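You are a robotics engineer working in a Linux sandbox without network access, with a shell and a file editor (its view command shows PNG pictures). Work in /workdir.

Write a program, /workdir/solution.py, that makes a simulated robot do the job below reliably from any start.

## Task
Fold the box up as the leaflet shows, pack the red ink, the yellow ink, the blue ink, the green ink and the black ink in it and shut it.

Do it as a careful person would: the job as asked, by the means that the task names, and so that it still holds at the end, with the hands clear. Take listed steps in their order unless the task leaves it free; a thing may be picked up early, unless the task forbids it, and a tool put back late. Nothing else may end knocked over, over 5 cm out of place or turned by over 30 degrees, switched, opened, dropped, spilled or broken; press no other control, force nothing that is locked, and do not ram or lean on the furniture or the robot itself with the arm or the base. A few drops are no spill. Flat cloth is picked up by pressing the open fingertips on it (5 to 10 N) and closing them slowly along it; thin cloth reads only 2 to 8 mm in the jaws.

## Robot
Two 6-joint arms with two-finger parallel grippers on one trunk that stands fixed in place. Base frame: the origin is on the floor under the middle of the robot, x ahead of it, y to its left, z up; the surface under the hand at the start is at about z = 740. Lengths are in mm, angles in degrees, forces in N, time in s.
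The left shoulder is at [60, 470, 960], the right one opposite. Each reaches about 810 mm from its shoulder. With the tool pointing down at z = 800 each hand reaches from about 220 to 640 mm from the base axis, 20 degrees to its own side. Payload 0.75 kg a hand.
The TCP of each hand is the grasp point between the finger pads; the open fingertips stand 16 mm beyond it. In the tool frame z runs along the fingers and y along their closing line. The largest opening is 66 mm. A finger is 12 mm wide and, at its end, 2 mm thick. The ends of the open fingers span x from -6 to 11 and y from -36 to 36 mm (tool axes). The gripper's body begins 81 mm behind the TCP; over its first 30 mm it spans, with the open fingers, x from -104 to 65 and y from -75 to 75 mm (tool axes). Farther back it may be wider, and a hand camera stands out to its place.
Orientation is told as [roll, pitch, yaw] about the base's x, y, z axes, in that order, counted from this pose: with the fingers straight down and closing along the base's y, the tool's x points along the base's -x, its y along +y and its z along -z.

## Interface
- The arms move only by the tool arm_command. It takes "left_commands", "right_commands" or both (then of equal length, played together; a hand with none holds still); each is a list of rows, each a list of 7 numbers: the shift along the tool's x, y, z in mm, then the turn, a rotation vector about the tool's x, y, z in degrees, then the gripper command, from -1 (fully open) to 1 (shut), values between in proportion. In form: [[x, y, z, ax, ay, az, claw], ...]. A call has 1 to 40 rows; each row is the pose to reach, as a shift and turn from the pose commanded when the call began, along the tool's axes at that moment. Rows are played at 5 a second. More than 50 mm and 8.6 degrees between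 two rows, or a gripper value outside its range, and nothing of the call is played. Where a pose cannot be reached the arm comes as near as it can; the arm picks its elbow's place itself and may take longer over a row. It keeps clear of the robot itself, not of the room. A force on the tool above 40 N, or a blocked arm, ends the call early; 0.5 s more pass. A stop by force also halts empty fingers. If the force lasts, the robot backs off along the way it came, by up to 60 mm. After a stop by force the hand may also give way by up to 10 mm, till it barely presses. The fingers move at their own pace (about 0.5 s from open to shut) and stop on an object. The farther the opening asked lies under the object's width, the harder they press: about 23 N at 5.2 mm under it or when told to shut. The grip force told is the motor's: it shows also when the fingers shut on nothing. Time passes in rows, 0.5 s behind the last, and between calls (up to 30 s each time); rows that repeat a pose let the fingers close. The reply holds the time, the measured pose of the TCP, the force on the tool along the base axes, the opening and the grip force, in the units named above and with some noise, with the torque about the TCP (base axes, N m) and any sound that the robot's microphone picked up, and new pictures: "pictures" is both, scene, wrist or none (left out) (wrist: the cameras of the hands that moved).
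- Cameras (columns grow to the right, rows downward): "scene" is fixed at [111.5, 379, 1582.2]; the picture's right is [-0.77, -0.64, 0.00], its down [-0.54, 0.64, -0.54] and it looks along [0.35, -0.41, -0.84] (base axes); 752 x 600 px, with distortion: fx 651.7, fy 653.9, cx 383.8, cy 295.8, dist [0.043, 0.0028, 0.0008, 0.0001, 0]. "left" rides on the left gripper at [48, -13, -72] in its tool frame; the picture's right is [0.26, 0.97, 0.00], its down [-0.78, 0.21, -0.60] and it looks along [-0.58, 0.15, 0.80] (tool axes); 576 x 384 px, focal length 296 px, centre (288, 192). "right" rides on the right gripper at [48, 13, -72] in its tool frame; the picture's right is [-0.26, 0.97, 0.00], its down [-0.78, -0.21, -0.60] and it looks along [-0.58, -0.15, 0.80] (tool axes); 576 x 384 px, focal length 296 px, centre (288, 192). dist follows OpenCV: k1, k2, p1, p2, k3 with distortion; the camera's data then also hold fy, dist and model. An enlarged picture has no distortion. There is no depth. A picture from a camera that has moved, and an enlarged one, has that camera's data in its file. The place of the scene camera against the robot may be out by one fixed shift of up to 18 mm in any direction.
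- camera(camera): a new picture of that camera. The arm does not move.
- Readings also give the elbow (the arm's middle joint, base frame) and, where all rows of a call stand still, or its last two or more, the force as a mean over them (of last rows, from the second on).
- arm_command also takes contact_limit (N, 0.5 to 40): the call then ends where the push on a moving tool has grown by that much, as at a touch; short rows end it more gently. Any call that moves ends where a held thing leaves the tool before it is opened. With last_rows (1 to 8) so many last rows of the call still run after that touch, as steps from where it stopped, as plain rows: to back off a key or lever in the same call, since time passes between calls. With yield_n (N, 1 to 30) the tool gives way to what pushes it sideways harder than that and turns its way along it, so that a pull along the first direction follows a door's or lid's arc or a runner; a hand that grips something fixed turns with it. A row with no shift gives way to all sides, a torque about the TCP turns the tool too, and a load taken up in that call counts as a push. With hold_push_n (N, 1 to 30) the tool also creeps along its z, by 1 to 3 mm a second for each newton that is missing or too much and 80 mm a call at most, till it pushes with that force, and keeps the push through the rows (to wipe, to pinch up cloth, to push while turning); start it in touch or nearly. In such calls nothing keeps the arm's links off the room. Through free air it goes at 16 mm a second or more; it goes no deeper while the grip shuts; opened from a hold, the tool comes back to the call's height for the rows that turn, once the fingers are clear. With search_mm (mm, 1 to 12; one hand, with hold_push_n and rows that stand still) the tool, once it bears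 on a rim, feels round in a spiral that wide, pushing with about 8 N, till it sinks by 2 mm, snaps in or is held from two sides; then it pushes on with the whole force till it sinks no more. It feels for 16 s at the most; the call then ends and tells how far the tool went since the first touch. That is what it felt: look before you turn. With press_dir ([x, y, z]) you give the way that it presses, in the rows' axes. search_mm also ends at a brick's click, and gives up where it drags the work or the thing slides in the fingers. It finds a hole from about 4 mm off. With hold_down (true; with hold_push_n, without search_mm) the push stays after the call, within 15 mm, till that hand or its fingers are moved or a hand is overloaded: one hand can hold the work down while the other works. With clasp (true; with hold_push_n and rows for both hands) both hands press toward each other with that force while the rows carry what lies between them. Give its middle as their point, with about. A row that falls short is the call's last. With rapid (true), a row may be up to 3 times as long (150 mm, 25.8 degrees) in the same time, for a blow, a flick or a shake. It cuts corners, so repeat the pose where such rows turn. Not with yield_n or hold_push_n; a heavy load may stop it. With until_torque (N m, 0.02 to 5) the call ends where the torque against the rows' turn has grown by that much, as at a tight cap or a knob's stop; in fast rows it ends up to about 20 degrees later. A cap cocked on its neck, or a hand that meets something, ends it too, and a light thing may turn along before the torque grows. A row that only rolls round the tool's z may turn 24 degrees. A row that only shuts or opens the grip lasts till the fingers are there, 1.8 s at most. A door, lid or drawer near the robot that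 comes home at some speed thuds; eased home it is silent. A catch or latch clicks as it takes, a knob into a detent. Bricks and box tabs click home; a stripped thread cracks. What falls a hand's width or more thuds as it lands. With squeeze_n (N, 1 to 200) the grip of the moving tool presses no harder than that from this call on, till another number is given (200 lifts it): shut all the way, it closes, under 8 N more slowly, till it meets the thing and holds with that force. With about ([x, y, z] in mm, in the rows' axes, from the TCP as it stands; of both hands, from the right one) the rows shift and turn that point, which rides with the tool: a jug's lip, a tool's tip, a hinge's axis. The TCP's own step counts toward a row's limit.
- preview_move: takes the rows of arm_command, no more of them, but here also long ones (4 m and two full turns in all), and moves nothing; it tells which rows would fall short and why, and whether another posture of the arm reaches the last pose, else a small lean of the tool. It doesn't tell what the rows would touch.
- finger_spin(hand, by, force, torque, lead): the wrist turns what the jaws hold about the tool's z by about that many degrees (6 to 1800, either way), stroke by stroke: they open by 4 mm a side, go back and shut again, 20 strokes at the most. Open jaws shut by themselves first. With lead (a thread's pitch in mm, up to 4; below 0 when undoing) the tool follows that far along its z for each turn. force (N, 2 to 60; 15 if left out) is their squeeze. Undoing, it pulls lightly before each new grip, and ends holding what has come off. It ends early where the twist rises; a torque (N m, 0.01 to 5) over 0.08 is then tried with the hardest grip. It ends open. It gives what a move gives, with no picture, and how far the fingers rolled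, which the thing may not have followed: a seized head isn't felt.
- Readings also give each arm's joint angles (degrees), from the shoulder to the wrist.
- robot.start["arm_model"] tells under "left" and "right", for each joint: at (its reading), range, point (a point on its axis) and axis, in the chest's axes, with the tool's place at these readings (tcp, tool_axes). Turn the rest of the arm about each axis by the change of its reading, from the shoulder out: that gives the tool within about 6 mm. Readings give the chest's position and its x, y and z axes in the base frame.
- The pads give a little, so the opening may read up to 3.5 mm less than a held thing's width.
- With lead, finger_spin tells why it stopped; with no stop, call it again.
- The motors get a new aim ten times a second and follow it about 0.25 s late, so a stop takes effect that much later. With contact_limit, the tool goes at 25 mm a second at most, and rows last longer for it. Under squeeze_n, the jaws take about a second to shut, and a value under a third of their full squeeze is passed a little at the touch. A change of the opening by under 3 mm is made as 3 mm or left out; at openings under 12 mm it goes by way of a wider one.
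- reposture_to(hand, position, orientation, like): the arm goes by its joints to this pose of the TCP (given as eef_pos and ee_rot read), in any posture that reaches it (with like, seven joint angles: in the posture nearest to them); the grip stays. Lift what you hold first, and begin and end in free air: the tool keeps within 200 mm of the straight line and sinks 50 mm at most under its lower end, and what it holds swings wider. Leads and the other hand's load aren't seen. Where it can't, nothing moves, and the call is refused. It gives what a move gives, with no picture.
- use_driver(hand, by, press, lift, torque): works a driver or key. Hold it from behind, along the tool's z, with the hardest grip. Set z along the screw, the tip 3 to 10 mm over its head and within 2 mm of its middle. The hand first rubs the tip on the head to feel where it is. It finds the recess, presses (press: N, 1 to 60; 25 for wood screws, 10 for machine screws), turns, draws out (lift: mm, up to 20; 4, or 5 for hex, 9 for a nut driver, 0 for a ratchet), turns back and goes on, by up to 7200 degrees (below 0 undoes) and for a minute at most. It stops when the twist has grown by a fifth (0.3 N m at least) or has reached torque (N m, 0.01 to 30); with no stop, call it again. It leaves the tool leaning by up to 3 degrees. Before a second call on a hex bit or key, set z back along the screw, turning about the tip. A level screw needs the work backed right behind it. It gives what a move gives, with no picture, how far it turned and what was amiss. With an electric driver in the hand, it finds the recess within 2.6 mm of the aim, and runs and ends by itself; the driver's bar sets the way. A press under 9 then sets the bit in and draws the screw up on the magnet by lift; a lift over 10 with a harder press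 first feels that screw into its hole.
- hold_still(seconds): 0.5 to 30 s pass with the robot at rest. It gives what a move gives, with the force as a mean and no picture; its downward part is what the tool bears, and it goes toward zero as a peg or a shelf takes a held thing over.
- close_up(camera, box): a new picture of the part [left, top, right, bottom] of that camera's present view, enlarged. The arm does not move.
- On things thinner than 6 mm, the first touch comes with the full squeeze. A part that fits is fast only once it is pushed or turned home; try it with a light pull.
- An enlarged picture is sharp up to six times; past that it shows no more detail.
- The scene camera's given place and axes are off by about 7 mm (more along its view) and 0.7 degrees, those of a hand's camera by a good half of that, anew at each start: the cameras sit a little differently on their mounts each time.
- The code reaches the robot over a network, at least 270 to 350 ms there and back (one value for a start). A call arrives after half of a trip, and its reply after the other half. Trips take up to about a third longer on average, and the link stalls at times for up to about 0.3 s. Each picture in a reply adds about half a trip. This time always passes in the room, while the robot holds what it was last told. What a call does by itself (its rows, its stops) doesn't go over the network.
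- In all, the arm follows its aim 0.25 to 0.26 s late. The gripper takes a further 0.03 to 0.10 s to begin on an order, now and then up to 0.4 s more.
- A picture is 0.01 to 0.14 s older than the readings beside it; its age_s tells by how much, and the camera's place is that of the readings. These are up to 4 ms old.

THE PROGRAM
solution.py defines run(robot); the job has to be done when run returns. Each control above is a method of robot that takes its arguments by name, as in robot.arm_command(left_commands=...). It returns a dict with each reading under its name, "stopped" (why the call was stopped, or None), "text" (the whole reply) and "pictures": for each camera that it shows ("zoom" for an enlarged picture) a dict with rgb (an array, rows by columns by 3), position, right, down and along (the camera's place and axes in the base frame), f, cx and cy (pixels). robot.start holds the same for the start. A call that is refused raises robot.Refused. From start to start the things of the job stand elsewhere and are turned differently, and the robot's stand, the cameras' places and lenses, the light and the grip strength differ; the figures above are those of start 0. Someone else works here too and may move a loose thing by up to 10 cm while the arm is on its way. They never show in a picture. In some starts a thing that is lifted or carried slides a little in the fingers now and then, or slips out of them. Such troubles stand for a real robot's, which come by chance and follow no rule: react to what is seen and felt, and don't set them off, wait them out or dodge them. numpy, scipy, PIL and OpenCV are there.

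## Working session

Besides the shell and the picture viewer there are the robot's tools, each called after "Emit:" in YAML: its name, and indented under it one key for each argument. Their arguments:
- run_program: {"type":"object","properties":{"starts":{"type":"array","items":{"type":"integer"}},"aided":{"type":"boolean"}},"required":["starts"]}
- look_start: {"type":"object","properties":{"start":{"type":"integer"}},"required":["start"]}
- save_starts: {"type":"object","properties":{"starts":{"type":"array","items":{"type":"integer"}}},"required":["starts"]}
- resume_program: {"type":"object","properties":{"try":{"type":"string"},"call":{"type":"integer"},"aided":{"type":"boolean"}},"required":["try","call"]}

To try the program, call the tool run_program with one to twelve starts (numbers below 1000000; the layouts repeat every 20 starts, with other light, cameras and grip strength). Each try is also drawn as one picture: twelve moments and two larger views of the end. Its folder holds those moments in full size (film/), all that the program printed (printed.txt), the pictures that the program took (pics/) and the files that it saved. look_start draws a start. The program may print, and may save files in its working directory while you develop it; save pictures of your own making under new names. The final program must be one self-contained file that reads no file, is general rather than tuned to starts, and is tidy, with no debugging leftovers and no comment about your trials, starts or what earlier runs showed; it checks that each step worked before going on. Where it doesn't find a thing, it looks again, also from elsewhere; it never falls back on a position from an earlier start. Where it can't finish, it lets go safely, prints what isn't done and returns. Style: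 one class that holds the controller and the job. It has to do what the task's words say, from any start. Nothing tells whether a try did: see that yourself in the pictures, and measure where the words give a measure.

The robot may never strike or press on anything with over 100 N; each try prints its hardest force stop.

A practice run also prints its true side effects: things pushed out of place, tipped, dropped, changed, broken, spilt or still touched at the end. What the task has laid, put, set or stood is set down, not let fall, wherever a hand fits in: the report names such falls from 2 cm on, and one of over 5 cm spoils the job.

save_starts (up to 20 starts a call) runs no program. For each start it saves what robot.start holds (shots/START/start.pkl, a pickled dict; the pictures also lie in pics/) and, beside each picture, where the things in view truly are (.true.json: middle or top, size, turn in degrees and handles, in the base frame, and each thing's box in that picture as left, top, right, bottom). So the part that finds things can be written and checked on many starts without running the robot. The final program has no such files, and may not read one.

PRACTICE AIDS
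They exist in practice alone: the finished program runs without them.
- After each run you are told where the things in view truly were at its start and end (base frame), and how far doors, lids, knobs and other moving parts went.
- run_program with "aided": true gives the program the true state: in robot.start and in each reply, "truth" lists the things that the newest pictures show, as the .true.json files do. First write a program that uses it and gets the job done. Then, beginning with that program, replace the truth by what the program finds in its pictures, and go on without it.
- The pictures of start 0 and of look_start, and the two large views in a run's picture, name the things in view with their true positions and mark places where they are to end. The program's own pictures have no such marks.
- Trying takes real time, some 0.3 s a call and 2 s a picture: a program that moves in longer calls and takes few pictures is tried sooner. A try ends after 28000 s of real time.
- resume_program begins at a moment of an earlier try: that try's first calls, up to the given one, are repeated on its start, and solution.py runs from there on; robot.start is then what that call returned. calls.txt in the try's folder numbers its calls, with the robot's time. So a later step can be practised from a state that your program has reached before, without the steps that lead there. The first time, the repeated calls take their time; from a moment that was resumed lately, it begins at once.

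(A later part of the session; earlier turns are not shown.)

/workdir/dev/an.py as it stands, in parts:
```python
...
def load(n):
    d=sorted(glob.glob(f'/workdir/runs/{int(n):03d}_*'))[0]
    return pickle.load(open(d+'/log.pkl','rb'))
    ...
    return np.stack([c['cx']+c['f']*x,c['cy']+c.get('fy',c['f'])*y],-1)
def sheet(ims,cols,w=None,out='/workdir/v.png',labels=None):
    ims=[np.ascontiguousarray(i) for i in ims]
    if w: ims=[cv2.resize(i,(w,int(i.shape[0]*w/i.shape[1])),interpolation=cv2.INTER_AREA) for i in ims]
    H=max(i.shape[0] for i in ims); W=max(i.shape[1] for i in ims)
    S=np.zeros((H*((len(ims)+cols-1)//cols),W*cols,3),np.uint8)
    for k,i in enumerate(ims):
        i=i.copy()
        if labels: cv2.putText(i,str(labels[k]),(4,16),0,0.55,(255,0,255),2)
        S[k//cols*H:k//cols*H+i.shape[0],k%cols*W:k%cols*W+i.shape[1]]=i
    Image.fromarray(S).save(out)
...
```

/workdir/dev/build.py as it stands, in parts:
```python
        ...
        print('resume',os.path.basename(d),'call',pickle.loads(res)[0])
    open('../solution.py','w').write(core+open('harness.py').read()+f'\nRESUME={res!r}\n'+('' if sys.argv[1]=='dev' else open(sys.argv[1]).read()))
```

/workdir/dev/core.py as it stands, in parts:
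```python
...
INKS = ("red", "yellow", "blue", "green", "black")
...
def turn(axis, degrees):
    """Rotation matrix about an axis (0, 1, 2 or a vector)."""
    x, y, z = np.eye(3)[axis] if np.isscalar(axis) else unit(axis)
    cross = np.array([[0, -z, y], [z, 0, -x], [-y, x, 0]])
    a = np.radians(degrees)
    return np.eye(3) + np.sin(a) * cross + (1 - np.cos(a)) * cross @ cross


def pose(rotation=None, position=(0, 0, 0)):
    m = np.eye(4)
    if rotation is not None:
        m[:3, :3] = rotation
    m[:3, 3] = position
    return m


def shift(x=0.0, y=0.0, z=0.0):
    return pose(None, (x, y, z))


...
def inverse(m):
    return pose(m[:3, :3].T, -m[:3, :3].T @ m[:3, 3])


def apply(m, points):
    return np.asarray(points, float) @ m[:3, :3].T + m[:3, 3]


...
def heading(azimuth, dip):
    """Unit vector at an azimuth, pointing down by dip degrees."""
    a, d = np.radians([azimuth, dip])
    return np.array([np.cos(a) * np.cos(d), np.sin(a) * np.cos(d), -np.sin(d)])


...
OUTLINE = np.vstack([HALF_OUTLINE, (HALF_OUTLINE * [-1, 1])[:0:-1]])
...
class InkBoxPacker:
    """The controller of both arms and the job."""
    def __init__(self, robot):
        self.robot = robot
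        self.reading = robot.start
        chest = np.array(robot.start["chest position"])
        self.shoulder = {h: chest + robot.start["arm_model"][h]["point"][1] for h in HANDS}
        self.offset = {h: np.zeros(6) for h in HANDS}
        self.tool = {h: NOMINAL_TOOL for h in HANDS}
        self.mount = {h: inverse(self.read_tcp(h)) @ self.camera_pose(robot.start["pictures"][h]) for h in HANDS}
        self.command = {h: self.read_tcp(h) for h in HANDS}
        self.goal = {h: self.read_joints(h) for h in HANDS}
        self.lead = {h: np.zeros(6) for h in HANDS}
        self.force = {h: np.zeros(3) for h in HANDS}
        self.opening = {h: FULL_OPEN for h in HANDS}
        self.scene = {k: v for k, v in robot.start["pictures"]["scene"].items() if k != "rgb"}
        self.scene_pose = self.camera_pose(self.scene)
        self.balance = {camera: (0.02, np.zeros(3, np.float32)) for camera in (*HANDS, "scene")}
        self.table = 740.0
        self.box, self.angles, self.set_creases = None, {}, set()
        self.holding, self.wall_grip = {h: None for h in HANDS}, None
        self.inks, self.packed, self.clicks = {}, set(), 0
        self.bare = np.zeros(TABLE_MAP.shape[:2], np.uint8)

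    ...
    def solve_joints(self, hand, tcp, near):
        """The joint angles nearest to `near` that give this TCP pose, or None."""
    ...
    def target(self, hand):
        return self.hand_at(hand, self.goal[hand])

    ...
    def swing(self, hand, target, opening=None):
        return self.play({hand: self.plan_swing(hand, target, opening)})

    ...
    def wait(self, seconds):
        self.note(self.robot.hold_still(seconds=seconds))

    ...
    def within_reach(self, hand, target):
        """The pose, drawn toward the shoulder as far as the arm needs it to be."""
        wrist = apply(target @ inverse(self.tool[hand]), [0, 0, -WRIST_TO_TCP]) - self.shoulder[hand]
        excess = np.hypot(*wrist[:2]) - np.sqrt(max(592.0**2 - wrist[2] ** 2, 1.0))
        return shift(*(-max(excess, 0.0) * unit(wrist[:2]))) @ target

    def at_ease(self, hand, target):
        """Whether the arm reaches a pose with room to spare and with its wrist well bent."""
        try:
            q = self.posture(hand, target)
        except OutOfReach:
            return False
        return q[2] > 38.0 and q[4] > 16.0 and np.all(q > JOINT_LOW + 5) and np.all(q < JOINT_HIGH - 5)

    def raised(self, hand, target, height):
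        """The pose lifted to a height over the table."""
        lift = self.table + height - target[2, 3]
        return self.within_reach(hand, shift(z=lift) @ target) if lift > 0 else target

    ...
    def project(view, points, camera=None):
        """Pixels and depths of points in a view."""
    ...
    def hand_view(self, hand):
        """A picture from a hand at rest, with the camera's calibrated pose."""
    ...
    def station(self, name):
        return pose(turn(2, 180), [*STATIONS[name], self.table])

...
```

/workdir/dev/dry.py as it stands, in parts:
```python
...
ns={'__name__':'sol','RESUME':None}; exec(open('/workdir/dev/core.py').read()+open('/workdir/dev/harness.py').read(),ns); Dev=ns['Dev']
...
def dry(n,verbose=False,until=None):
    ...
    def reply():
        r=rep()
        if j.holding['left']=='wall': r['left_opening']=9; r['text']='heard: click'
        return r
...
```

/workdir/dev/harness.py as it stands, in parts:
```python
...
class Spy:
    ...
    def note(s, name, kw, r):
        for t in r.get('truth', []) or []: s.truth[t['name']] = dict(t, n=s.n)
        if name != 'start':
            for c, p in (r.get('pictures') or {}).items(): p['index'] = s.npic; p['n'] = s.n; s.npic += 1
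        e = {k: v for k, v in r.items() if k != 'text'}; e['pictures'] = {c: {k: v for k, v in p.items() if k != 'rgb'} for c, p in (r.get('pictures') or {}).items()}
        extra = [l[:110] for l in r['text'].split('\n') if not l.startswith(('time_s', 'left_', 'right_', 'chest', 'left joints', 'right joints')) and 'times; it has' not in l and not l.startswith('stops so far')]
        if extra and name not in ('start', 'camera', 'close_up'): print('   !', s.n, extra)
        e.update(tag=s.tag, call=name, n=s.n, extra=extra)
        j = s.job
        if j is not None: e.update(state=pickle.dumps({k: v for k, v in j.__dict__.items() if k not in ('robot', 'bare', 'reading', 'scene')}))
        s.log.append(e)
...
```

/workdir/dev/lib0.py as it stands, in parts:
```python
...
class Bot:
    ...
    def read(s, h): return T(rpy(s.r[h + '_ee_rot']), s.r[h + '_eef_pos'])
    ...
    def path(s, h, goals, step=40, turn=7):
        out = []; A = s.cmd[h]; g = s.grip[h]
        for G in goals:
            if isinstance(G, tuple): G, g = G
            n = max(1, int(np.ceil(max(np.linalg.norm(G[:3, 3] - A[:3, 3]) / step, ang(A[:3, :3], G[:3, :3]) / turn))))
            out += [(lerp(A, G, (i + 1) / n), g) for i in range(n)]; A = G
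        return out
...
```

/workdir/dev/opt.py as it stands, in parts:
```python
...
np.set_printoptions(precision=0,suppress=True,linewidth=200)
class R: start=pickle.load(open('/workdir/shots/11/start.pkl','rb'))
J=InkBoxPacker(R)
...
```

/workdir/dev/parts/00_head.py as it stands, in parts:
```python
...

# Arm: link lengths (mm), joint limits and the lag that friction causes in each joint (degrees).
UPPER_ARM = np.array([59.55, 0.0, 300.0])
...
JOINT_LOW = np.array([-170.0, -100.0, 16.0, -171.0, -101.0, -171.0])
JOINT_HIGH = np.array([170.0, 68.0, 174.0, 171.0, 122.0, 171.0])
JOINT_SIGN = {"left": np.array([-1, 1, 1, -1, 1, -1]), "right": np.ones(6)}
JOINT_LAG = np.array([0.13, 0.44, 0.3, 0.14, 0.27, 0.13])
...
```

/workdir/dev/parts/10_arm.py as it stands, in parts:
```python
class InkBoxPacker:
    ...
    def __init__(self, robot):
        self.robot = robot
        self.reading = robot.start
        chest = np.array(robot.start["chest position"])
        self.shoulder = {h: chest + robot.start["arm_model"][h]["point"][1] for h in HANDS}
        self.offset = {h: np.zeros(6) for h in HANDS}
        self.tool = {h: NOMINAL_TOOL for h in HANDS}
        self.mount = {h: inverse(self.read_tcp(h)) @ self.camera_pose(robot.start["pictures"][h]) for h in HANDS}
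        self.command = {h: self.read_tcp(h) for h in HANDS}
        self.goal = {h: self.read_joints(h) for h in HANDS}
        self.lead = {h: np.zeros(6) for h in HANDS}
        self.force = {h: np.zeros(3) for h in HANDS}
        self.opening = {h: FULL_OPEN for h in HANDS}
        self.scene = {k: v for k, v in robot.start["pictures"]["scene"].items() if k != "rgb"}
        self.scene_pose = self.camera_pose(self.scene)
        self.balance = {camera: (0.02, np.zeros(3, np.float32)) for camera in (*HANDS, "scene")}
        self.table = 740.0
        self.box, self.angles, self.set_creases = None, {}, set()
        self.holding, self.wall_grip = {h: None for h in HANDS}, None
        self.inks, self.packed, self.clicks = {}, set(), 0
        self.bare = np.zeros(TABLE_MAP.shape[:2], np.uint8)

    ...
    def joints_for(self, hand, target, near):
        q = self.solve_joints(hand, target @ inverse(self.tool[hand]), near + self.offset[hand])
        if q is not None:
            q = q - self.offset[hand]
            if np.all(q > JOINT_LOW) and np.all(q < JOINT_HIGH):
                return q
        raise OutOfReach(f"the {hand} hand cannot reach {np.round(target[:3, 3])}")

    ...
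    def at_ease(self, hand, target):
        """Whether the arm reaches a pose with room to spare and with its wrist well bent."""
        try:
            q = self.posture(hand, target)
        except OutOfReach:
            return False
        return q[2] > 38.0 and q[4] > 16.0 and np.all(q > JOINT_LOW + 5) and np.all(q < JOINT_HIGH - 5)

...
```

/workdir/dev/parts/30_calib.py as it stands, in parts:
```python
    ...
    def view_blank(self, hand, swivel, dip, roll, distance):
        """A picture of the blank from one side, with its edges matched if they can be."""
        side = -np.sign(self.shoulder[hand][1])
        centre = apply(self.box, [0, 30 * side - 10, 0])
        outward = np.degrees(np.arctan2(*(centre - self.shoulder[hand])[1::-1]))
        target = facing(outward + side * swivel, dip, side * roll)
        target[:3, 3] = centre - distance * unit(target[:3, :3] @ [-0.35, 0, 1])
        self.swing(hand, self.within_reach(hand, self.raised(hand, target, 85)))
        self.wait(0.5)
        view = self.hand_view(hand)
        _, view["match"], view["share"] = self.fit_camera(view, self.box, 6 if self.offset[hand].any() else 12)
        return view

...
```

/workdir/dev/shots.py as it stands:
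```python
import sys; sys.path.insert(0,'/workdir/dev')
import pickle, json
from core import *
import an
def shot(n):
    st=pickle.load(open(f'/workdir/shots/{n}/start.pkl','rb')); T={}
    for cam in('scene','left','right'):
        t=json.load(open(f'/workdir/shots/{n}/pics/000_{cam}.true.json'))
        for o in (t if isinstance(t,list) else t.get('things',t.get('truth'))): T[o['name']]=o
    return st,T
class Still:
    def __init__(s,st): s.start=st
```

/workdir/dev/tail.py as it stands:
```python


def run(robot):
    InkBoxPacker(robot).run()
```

```bash
cd /workdir/dev; python - <<'E'
import re
p='parts/30_calib.py'; s=open(p).read()
s=s.replace("""        self.swing(hand, self.within_reach(hand, self.raised(hand, target, 85)))
        self.wait(0.5)
        view = self.hand_view(hand)
        _, view""","""        options = [shift(*-back * heading(outward, 0)) @ self.raised(hand, target, 85) @ pose(turn(2, -side * roll * unroll))
                   for back in range(0, 200, 15) for unroll in (0.0, 0.3, 0.6)]
        self.swing(hand, next((option for option in options if self.at_ease(hand, option)), self.target(hand)))
        self.wait(0.5)
        view = self.hand_view(hand)
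        _, view""")
open(p,'w').write(s)
p='harness.py'; s=open(p).read()
s=s.replace("if not l.startswith(('time_s'","if l and not l.startswith(('time_s'")
open(p,'w').write(s)
E
python build.py; time python dry.py [11] v
```

```text
# 11 time 341 ['Trying to fold the near back ear in: the right hand cannot reach [ 352. -208.  762.]'] []
== 36 t117 stand the far side up
== 70 t232 stand the near side up
== 84 t300 fold the near back ear in
Trying to fold the near back ear in: the right hand cannot reach [ 352. -208.  762.]
== 95 t341 find the box again
    cal lplat=10[124,-265,116] lfree=6[120,-263,116] rfree=20[104,39,106]
    stand the far side up lpots=16[0,-140,5]
    stand the near side up hands=18[32,44,25]
real	0m4.808s
user	0m4.021s
sys	0m0.135s
```

```bash
cd /workdir/dev; cat > /tmp/dbg.py <<'E'
import sys; sys.path.insert(0,'/workdir/dev')
import dry
from dry import *
np.set_printoptions(precision=0,suppress=True)
P=ns['InkBoxPacker']; old=P.joints_for
def jf(s,hand,target,near):
    try: return old(s,hand,target,near)
    except ns['OutOfReach']:
        if sys._getframe(1).f_code.co_name=='plan': print('FAIL',hand,s.solve_joints(hand,target@inverse(s.tool[hand]),near),near)
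        raise
P.joints_for=jf
for xy in eval(sys.argv[2]):
    ns['STATIONS'][sys.argv[1]]=xy; print(xy); dry(11,False,sys.argv[3] if len(sys.argv)>3 else None)
E
python /tmp/dbg.py "near side" "[(422,-180),(425,-160),(425,-140),(440,-180)]" "fold the far"
```

```text
(422, -180)
FAIL right [  43.   24.  118.   -2.   30. -171.] [  41.   23.  119.   -2.   29. -167.]
# 11 time 341 ['Trying to fold the near back ear in: the right hand cannot reach [ 352. -208.  762.]'] []
    cal lplat=10[124,-265,116] lfree=6[120,-263,116] rfree=20[104,39,106]
    stand the far side up lpots=16[0,-140,5]
    stand the near side up hands=18[32,44,25]
(425, -160)
# 11 time 401 [] []
    cal lplat=10[124,-265,116] lfree=6[120,-263,116] rfree=20[104,39,106]
    stand the far side up lpots=16[0,-140,5]
    stand the near side up hands=18[32,44,25]
    fold the near back ear in lpots=13[-30,-160,5]
    fold the near front ear in lpots=13[-30,-160,5] hands=16[56,-92,23]
(425, -140)
# 11 time 426 [] []
    cal lplat=10[124,-265,116] lfree=6[120,-263,116] rfree=20[104,39,106]
    stand the far side up lpots=16[0,-140,5]
    stand the near side up hands=18[32,44,25]
    fold the near back ear in lpots=-2[-30,-160,5]
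    fold the near front ear in lpots=-2[-30,-160,5] hands=16[56,-92,23]
(440, -180)
FAIL right [  41.   25.  115.   -2.   32. -173.] [  40.   25.  116.   -1.   31. -170.]
# 11 time 341 ['Trying to fold the near back ear in: the right hand cannot reach [ 370. -208.  762.]'] []
    cal lplat=10[124,-265,116] lfree=6[120,-263,116] rfree=20[104,39,106]
    stand the far side up lpots=16[0,-140,5]
    stand the near side up hands=18[32,44,25]
```

```bash
cd /workdir/dev; python - <<'E'
import pickle
st=pickle.load(open('/workdir/shots/11/start.pkl','rb')); print(st['arm_model']['right']['range'], st['arm_model']['left']['range'])
p='parts/10_arm.py'; s=open(p).read()
s=s.replace("""            if np.all(q > JOINT_LOW) and np.all(q < JOINT_HIGH):
                return q
""","""            allowed = np.clip(q, JOINT_LOW, JOINT_HIGH)
            if np.all(np.abs(q - allowed) <= JOINT_SLACK):
                return allowed
""")
open(p,'w').write(s)
p='parts/00_head.py'; s=open(p).read()
s=s.replace("JOINT_SIGN =","JOINT_SLACK = np.array([0.0, 0.0, 0.0, 0.0, 0.0, 20.0])\nJOINT_SIGN =")
s=s.replace("# Arm: link lengths (mm), joint limits and the lag that friction causes in each joint (degrees).","# Arm: link lengths (mm); joint limits, how far a pose may ask for more, and the lag that friction causes (degrees).")
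open(p,'w').write(s)
E
python build.py; time python dry.py [11] v
```

```text
[[-175.0, 175.0], [-104.0, 70.0], [0.0, 0.0], [2.0, 178.0], [-175.0, 175.0], [-105.0, 126.0], [-175.0, 175.0]] [[-175.0, 175.0], [-104.0, 70.0], [0.0, 0.0], [2.0, 178.0], [-175.0, 175.0], [-105.0, 126.0], [-175.0, 175.0]]
# 11 time 976 ['Trying to pack the yellow ink: the left hand cannot reach [356.  90. 781.]'] []
== 36 t117 stand the far side up
== 70 t232 stand the near side up
== 84 t300 fold the near back ear in
== 99 t358 fold the near front ear in
== 107 t396 fold the far front ear in
== 138 t503 fold the far back ear in
== 146 t539 raise the front wall
== 182 t654 roll the front wall in till it clicks
   ! 194 ['heard: click']
   ! 195 ['heard: click']
   ! 196 ['heard: click']
   ! 197 ['heard: click']
   ! 198 ['heard: click']
   ! 199 ['heard: click']
== 201 t713 raise the back wall
   ! 206 ['heard: click']
   ! 207 ['heard: click']
   ! 208 ['heard: click']
   ! 209 ['heard: click']
   ! 210 ['heard: click']
   ! 211 ['heard: click']
   ! 212 ['heard: click']
   ! 213 ['heard: click']
   ! 214 ['heard: click']
   ! 215 ['heard: click']
   ! 216 ['heard: click']
== 216 t773 fold the near wing in
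   ! 217 ['heard: click']
   ! 218 ['heard: click']
   ! 219 ['heard: click']
   ! 220 ['heard: click']
   ! 221 ['heard: click']
   ! 222 ['heard: click']
   ! 223 ['heard: click']
   ! 224 ['heard: click']
== 224 t818 fold the far wing in
   ! 225 ['heard: click']
   ! 226 ['heard: click']
   ! 227 ['heard: click']
   ! 228 ['heard: click']
   ! 229 ['heard: click']
   ! 230 ['heard: click']
   ! 231 ['heard: click']
   ! 232 ['heard: click']
== 232 t865 fold the flap
   ! 233 ['heard: click']
   ! 234 ['heard: click']
   ! 235 ['heard: click']
   ! 236 ['heard: click']
   ! 237 ['heard: click']
   ! 238 ['heard: click']
   ! 239 ['heard: click']
   ! 240 ['heard: click']
== 240 t906 pack the red ink
   ! 241 ['heard: click']
   ! 242 ['heard: click']
   ! 243 ['heard: click']
   ! 244 ['heard: click']
   ! 245 ['heard: click']
   ! 246 ['heard: click']
   247 carry red left 8.2 [418. 112. 747.] [ 323. -108.  750.] [ 0.2 -0.2 -0.9]
   257 packed red [0. 0. 0.]
== 257 t952 pack the yellow ink
   257 carry yellow left 7.0 [327. 200. 747.] [ 407. -108.  750.] [ 0.3 -0.6 -0.8]
Trying to pack the yellow ink: the left hand cannot reach [356.  90. 781.]
== 266 t976 find the box again
    cal lplat=10[124,-265,116] lfree=6[120,-263,116] rfree=20[104,39,106]
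    stand the far side up lpots=16[0,-140,5]
    stand the near side up hands=18[32,44,25]
    fold the near front ear in hands=16[56,-92,23]
    raise the back wall rlow=20[0,261,13]
real	0m9.361s
user	0m9.012s
sys	0m0.074s
```

```bash
cd /workdir/dev; sed -i "s/r\['text'\]='heard: click'/r['text']='heard: click' if not j.set_creases else ''/" dry.py; python /tmp/dbg.py "lid" "[(365,-80)]"
```

```text
(365, -80)
FAIL left [ -52.   26.  122. -179.    8.  179.] [ -50.   25.  125. -167.   10.  170.]
# 11 time 976 ['Trying to pack the yellow ink: the left hand cannot reach [356.  90. 781.]'] []
    cal lplat=10[124,-265,116] lfree=6[120,-263,116] rfree=20[104,39,106]
    stand the far side up lpots=16[0,-140,5]
    stand the near side up hands=18[32,44,25]
    fold the near front ear in hands=16[56,-92,23]
    raise the back wall rlow=20[0,261,13]
```

```bash
cd /workdir/dev; sed -i "s/return q\[2\] > 38.0 and q\[4\] > 16.0 and/return q[2] > 38.0 and abs(q[3]) < 105.0 and q[4] > 16.0 and/" parts/10_arm.py; python build.py; (python dry.py "range(0,10)" > /tmp/d1 2>&1 &  python dry.py "range(10,20)" > /tmp/d2 2>&1; wait); cat /tmp/d1 /tmp/d2 | grep -v "lpots=16\[0,-140,5\]$" | grep -v "side up hands=18\|front ear in hands=1[67]\|rlow=20" | cut -c1-330
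```

```text
# 0 time 1108 [] [' green left -0.3 [456. 235. 747.] [407. -54. 750.] [ 0.3 -0.2 -0.9]', ' black left 0.1 [619. 200. 747.] [365. -81. 750.] [ 0.3 -0.1 -0.9]']
    stand the far side up lpots=-4[0,-140,5]
    pack the yellow ink lq5=12[-26,-121,69] ldq=-7[-27,-106,69]
# 1 time 1131 [] [' red left -0.6 [642. 124. 747.] [ 323. -108.  750.] [ 0.4 -0.3 -0.9]', ' green right 1.9 [318. 143. 747.] [407. -54. 750.] [ 0.2  0.5 -0.9]', ' black left 0.1 [478. 125. 747.] [365. -81. 750.] [ 0.3 -0.2 -0.9]']
    stand the far side up lpots=-4[0,-140,5]
    pack the red ink lfree=8[-226,-205,84]
    pack the yellow ink lq5=8[25,133,155] ldq=-17[4,-115,69] lfree=18[32,-80,64]
    pack the blue ink lfree=19[-110,-93,71]
# 2 time 1137 [] [' green left -0.3 [444. 155. 747.] [407. -54. 750.] [ 0.3 -0.2 -0.9]']
    pack the yellow ink lfree=16[-40,-77,69]
    pack the blue ink lfree=20[-77,-85,71]
    shut the lid rfree=6[8,197,90]
# 3 time 1100 [] [' green left -0.3 [492.  45. 747.] [407. -54. 750.] [ 0.2 -0.2 -0.9]', ' black left 0.1 [607. 144. 747.] [365. -81. 750.] [ 0.3 -0.2 -0.9]']
    pack the yellow ink lq5=14[-32,-107,69] ldq=-2[-32,-107,69]
    pack the black ink lfree=19[-205,-214,80]
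# 4 time 1117 [] [' black left 0.1 [390.  72. 747.] [365. -81. 750.] [ 0.2 -0.3 -0.9]']
    pack the yellow ink lq5=10[16,-110,69] ldq=-30[11,-96,69]
    pack the blue ink lfree=20[-86,-87,71]
# 5 time 129 ['Trying to put the yellow ink aside: there is no free place for the yellow ink'] []
# 6 time 1122 [] [' black left 0.1 [572. 141. 747.] [365. -81. 750.] [ 0.3 -0.2 -0.9]']
    pack the yellow ink lq5=15[-40,-107,69] ldq=3[-40,-92,69]
# 7 time 98 ['Trying to put the green ink aside: there is no free place for the green ink'] []
# 8 time 1126 [] [' green left -0.3 [540.  88. 747.] [407. -54. 750.] [ 0.3 -0.2 -0.9]', ' black left 0.1 [483. 190. 747.] [365. -81. 750.] [ 0.3 -0.2 -0.9]']
    pack the yellow ink lq5=11[-7,-118,69] ldq=-19[-10,-103,69]
    pack the blue ink lfree=20[-77,-85,71]
# 9 time 1142 [] [' green right 1.9 [392. 104. 747.] [407. -54. 750.] [ 0.3  0.4 -0.9]', ' black left 0.1 [520.  98. 747.] [365. -81. 750.] [ 0.3 -0.2 -0.9]']
    pack the yellow ink lq5=20[-61,-75,69] ldq=11[-61,-75,69]
<string>:1380: RuntimeWarning: divide by zero encountered in scalar divide
# 10 time 1146 [] [' black left 0.1 [516. 154. 747.] [365. -81. 750.] [ 0.3 -0.2 -0.9]']
    stand the far side up lpots=-4[0,-140,5]
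    pack the yellow ink lq5=9[-37,-142,55] ldq=-50[-37,-132,62]
# 11 time 1103 [] [' green left -0.3 [403. 196. 747.] [407. -54. 750.] [ 0.2 -0.3 -0.9]', ' black left 0.1 [490. 200. 747.] [365. -81. 750.] [ 0.3 -0.2 -0.9]']
    pack the yellow ink lq5=11[-4,-117,69] ldq=-29[-4,-117,69]
    pack the blue ink lfree=18[-96,-92,71]
# 12 time 1125 [] [' green left -0.3 [289. 195. 747.] [407. -54. 750.] [-0.  -0.3 -0.9]', ' black left 0.1 [390. 164. 747.] [365. -81. 750.] [ 0.3 -0.2 -0.9]']
    pack the red ink lplat=19[83,-126,7]
    pack the yellow ink lfree=16[-63,-76,69]
put the green ink aside Traceback (most recent call last):
  File "/workdir/dev/dry.py", line 62, in dry
    j.carry_on()
    ~~~~~~~~~~^^
  File "<string>", line 1558, in carry_on
sol.GiveUp: could not put the green ink aside

# 13 time 263 [] []
    cal rplat=10[151,120,89] lfree=20[73,-107,85] rfree=8[132,119,97]
    put the green ink aside lleaf=10[-263,-239,7] rleaf=-18[-294,-202,7]
# 14 time 110 ['Trying to stand the far side up: the left hand cannot reach the box'] []
# 15 time 1206 [] [' black left 0.1 [440.  46. 747.] [365. -81. 750.] [ 0.2 -0.3 -0.9]']
    cal rplat=10[146,125,89] rfree=7[128,124,97]
# 16 time 1171 [] [' blue left -2.3 [560.   2. 747.] [323. -54. 750.] [ 0.5 -0.4 -0.8]', ' black left 0.1 [349. 105. 747.] [365. -81. 750.] [ 0.2 -0.3 -0.9]']
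    pack the yellow ink lq5=19[-136,-137,41]
    pack the blue ink lleaf=17[-195,-82,7] lfree=18[-49,-31,67]
put the black ink aside Traceback (most recent call last):
  File "/workdir/dev/dry.py", line 62, in dry
    j.carry_on()
    ~~~~~~~~~~^^
  File "<string>", line 1558, in carry_on
sol.GiveUp: could not put the black ink aside

# 17 time 247 [] [' black left -0.5 [537. -29. 747.] [568.   2. 747.] [ 0.4 -0.5 -0.8]']
    put the blue ink aside rleaf=-9[-153,-145,7]
    put the black ink aside lleaf=10[-92,-283,7]
# 18 time 1123 [] [' green left -0.3 [410. 166. 747.] [407. -54. 750.] [ 0.3 -0.2 -0.9]', ' black left 0.1 [319.  94. 747.] [365. -81. 750.] [ 0.2 -0.3 -0.9]']
    pack the yellow ink lleaf=13[-222,-117,7]
    pack the blue ink lfree=19[-64,-93,71]
# 19 time 154 ['Trying to stand the far side up: the left hand cannot reach the box'] [' black left 0.7 [524. -29. 747.] [558.   2. 747.] [ 0.3 -0.6 -0.8]']
```

```bash
cd /workdir/dev; python - <<'E'
import shots, numpy as np
from core import INKS
for n in range(20):
    st,T=shots.shot(n)
    print(n,'box',np.round(T['box']['centre'][:2]).astype(int),round(T['box']['yaw']%360),' '.join(c[:3]+str(np.round(T[c+' ink']['centre'][:2]).astype(int)).replace('  ',' ') if c+' ink' in T else c[:3]+'?' for c in INKS), [(k,np.round(v.get('centre',[0,0])[:2]).astype(int).tolist(),round(v.get('yaw',0))) for k,v in T.items() if 'ink' not in k and not k.startswith('box')])
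print(T)
E
```

```text
0 box [ 421 -100] 155 red[296 247] yel[378 156] blu[463 159] gre[456 235] bla[619 200] []
1 box [ 423 -106] 172 red[642 124] yel[303 217] blu[568 130] gre[318 143] bla[478 125] []
2 box [ 392 -171] 162 red[358 139] yel[516 154] blu[479 48] gre[444 155] bla[304 40] []
3 box [ 431 -184] 197 red[371 74] yel[386 175] blu[466 150] gre[492 45] bla[607 144] []
4 box [ 429 -182] 179 red[392 164] yel[282 188] blu[524 110] gre[303 55] bla[390 72] []
5 box [ 466 -205] 173 red[316 10] yel[635 45] blu[423 27] gre[360 119] bla[519 68] []
6 box [ 356 -140] 168 red[507 65] yel[404 86] blu[452 201] gre[271 125] bla[572 141] []
7 box [ 391 -185] 195 red[510 48] yel[519 167] blu[447 61] gre[654 96] bla[309 82] []
8 box [ 389 -165] 184 red[306 88] yel[335 188] blu[508 15] gre[540 88] bla[483 190] []
9 box [ 436 -200] 196 red[318 92] yel[375 18] blu[501 179] gre[392 104] bla[520 98] []
10 box [437 -61] 175 red[583 153] yel[396 236] blu[318 212] gre[345 116] bla[516 154] []
11 box [ 357 -140] 188 red[418 112] yel[327 200] blu[513 68] gre[403 196] bla? []
12 box [ 410 -173] 166 red[271 24] yel[565 95] blu[279 118] gre[289 195] bla[390 164] []
13 box [ 318 -250] 183 red[367 -19] yel[461 -28] blu[462 100] gre[601 -33] bla[347 57] []
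14 box [ 419 -255] 160 red[440 166] yel[312 152] blu[446 59] gre[593 135] bla[333 57] []
15 box [ 321 -247] 181 red[316 -28] yel[436 -38] blu[494 78] gre[304 57] bla[544 -52] []
16 box [ 379 -236] 202 red[466 114] yel[533 113] blu[ 560 -121] gre[424 -10] bla[349 105] []
17 box [ 410 -250] 166 red[515 45] yel[382 56] blu[ 594 -146] gre[302 -16] bla[537 -29] []
18 box [ 467 -172] 184 red[310 20] yel[587 37] blu[462 80] gre[410 166] bla[319 94] []
19 box [ 395 -249] 148 red[504 146] yel[341 79] blu[448  7] gre[300 179] bla[524 -29] []
{'box': {'name': 'box', 'centre': [395.0, -249.0, 741.0], 'size': [183.0, 143.0, 3.0], 'yaw': 148.0, 'tilt': 0, 'foot_top_z': [740.0, 743.0], 'box': [150, 42, 289, 207]}, 'red ink': {'name': 'red ink', 'centre': [504.0, 146.0, 750.0], 'size': [42.0, 42.0, 21.0], 'yaw': -26.0, 'tilt': 0, 'foot_top_z': [740.0, 761.0]}, 'box inside': {'name': 'box inside', 'top': [394.0, -250.0, 743.0], 'size': [156.0, 106.0], 'yaw': 148.0}, 'yellow ink': {'name': 'yellow ink', 'centre': [341.0, 79.0, 750.0], 'size': [42.0, 42.0, 21.0], 'yaw': -69.0, 'tilt': 0, 'foot_top_z': [740.0, 761.0], 'box': [461, 0, 513, 44]}, 'blue ink': {'name': 'blue ink', 'centre': [448.0, 7.0, 750.0], 'size': [42.0, 42.0, 21.0], 'yaw': 58.0, 'tilt': 0, 'foot_top_z': [740.0, 761.0], 'box': [399, 119, 414, 148]}, 'green ink': {'name': 'green ink', 'centre': [300.0, 179.0, 750.0], 'size': [42.0, 42.0, 21.0], 'yaw': -94.0, 'tilt': 0, 'foot_top_z': [740.0, 761.0]}, 'black ink': {'name': 'black ink', 'centre': [524.0, -29.0, 750.0], 'size': [42.0, 42.0, 21.0], 'yaw': -118.0, 'tilt': 0, 'foot_top_z': [740.0, 761.0], 'box': [376, 170, 410, 202]}, 'box right front ear': {'name': 'box right front ear', 'centre': [347.0, -105.0, 741.0], 'handles': [[363.0, -88.0, 741.0]], 'moves': 'turns', 'axis':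 [0.85, -0.52, 0.0], 'pivot': [331.0, -130.0, 741.0], 'now': -0.0, 'shut_open': [90.0, 0.0], 'box': [288, 42, 346, 96]}, 'box right side': {'name': 'box right side', 'centre': [296.0, -188.0, 741.0], 'moves': 'turns', 'axis': [0.52, 0.85, 0.0], 'pivot': [317.0, -201.0, 741.0], 'now': 0.0, 'shut_open': [90.0, 0.0], 'box': [166, 0, 301, 83]}, 'box front wall': {'name': 'box front wall', 'centre': [445.0, -167.0, 741.0], 'moves': 'turns', 'axis': [0.85, -0.52, 0.0], 'pivot': [432.0, -188.0, 741.0], 'now': -0.0, 'shut_open': [90.0, 0.0], 'box': [251, 84, 328, 215]}, 'box wall top': {'name': 'box wall top', 'centre': [459.0, -144.0, 741.0], 'moves': 'turns', 'axis': [0.85, -0.52, 0.0], 'pivot': [457.0, -147.0, 741.0], 'now': -0.0, 'shut_open': [90.0, 0.0], 'box': [283, 99, 331, 213]}, 'box right back ear': {'name': 'box right back ear', 'centre': [246.0, -269.0, 741.0], 'handles': [[239.0, -289.0, 741.0]], 'moves': 'turns', 'axis': [-0.85, 0.52, 0.0], 'pivot': [260.0, -246.0, 741.0], 'now': 0.0, 'shut_open': [90.0, 0.0], 'box': [111, 0, 171, 40]}, 'box inner wall': {'name': 'box inner wall', 'centre': [473.0, -121.0, 741.0], 'handles': [[482.0, -108.0, 741.0]], 'moves': 'turns', 'axis': [0.85, -0.52, 0.0], 'pivot': [461.0, -141.0, 741.0], 'now': -0.0, 'shut_open': [90.0, 0.0], 'box': [287, 100, 364, 219]}, 'box back wall': {'name': 'box back wall', 'centre': [344.0, -330.0, 741.0], 'moves': 'turns', 'axis': [-0.85, 0.52, 0.0], 'pivot': [357.0, -310.0, 741.0], 'now': -0.0, 'shut_open': [90.0, 0.0], 'box': [112, 26, 163, 183]}, 'box left front ear': {'name': 'box left front ear', 'centre': [544.0, -226.0, 741.0], 'handles': [[548.0, -202.0, 741.0]], 'moves': 'turns', 'axis': [0.85, -0.52, 0.0], 'pivot': [529.0, -252.0, 741.0], 'now': -0.0, 'shut_open': [90.0, 0.0], 'box': [242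, 207, 286, 235]}, 'box right lid wing': {'name': 'box right lid wing', 'centre': [206.0, -355.0, 741.0], 'handles': [[188.0, -357.0, 741.0]], 'moves': 'turns', 'axis': [0.52, 0.85, 0.0], 'pivot': [223.0, -362.0, 741.0], 'now': 0.0, 'shut_open': [90.0, 0.0], 'box': [21, 0, 110, 29]}}
```

```bash
cd /workdir/dev; python - <<'E'
import shots, numpy as np, cv2
from core import *
ims=[]
for n in (5,7,13,14,16,17,19,15):
    st,T=shots.shot(n); j=InkBoxPacker(shots.Still(st)); v=dict(st['pictures']['scene'],pose=j.scene_pose)
    X,Y=np.meshgrid(np.arange(800,150,-1.7),np.arange(400,-560,-1.7),indexing='ij')
    px,_=j.project(v,np.dstack([X,Y,0*X+740])); im=cv2.remap(v['rgb'],px.astype(np.float32),None,cv2.INTER_LINEAR)
    for x in range(200,800,100): cv2.line(im,(0,int((800-x)/1.7)),(12,int((800-x)/1.7)),(255,0,0),1); cv2.putText(im,str(x),(14,int((800-x)/1.7)+4),0,.35,(255,0,0))
    for y in range(-500,400,100): cv2.putText(im,str(y),(int((400-y)/1.7)-10,12),0,.35,(255,0,0))
    o=np.c_[OUTLINE,0*OUTLINE[:,0]]
    for name in ('far side','near side'):
        p=apply(j.station(name),o); cv2.polylines(im,[np.c_[(400-p[:,1])/1.7,(800-p[:,0])/1.7].astype(np.int32)],True,(0,0,255),1)
    cv2.putText(im,str(n),(60,40),0,.8,(255,0,0),2); ims.append(im)
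cv2.imwrite('/workdir/v.png',np.vstack([np.hstack(ims[i:i+3]+[0*ims[0]]*(3-len(ims[i:i+3]))) for i in range(0,8,3)])[...,::-1])
E
```

```text
(no output)
```

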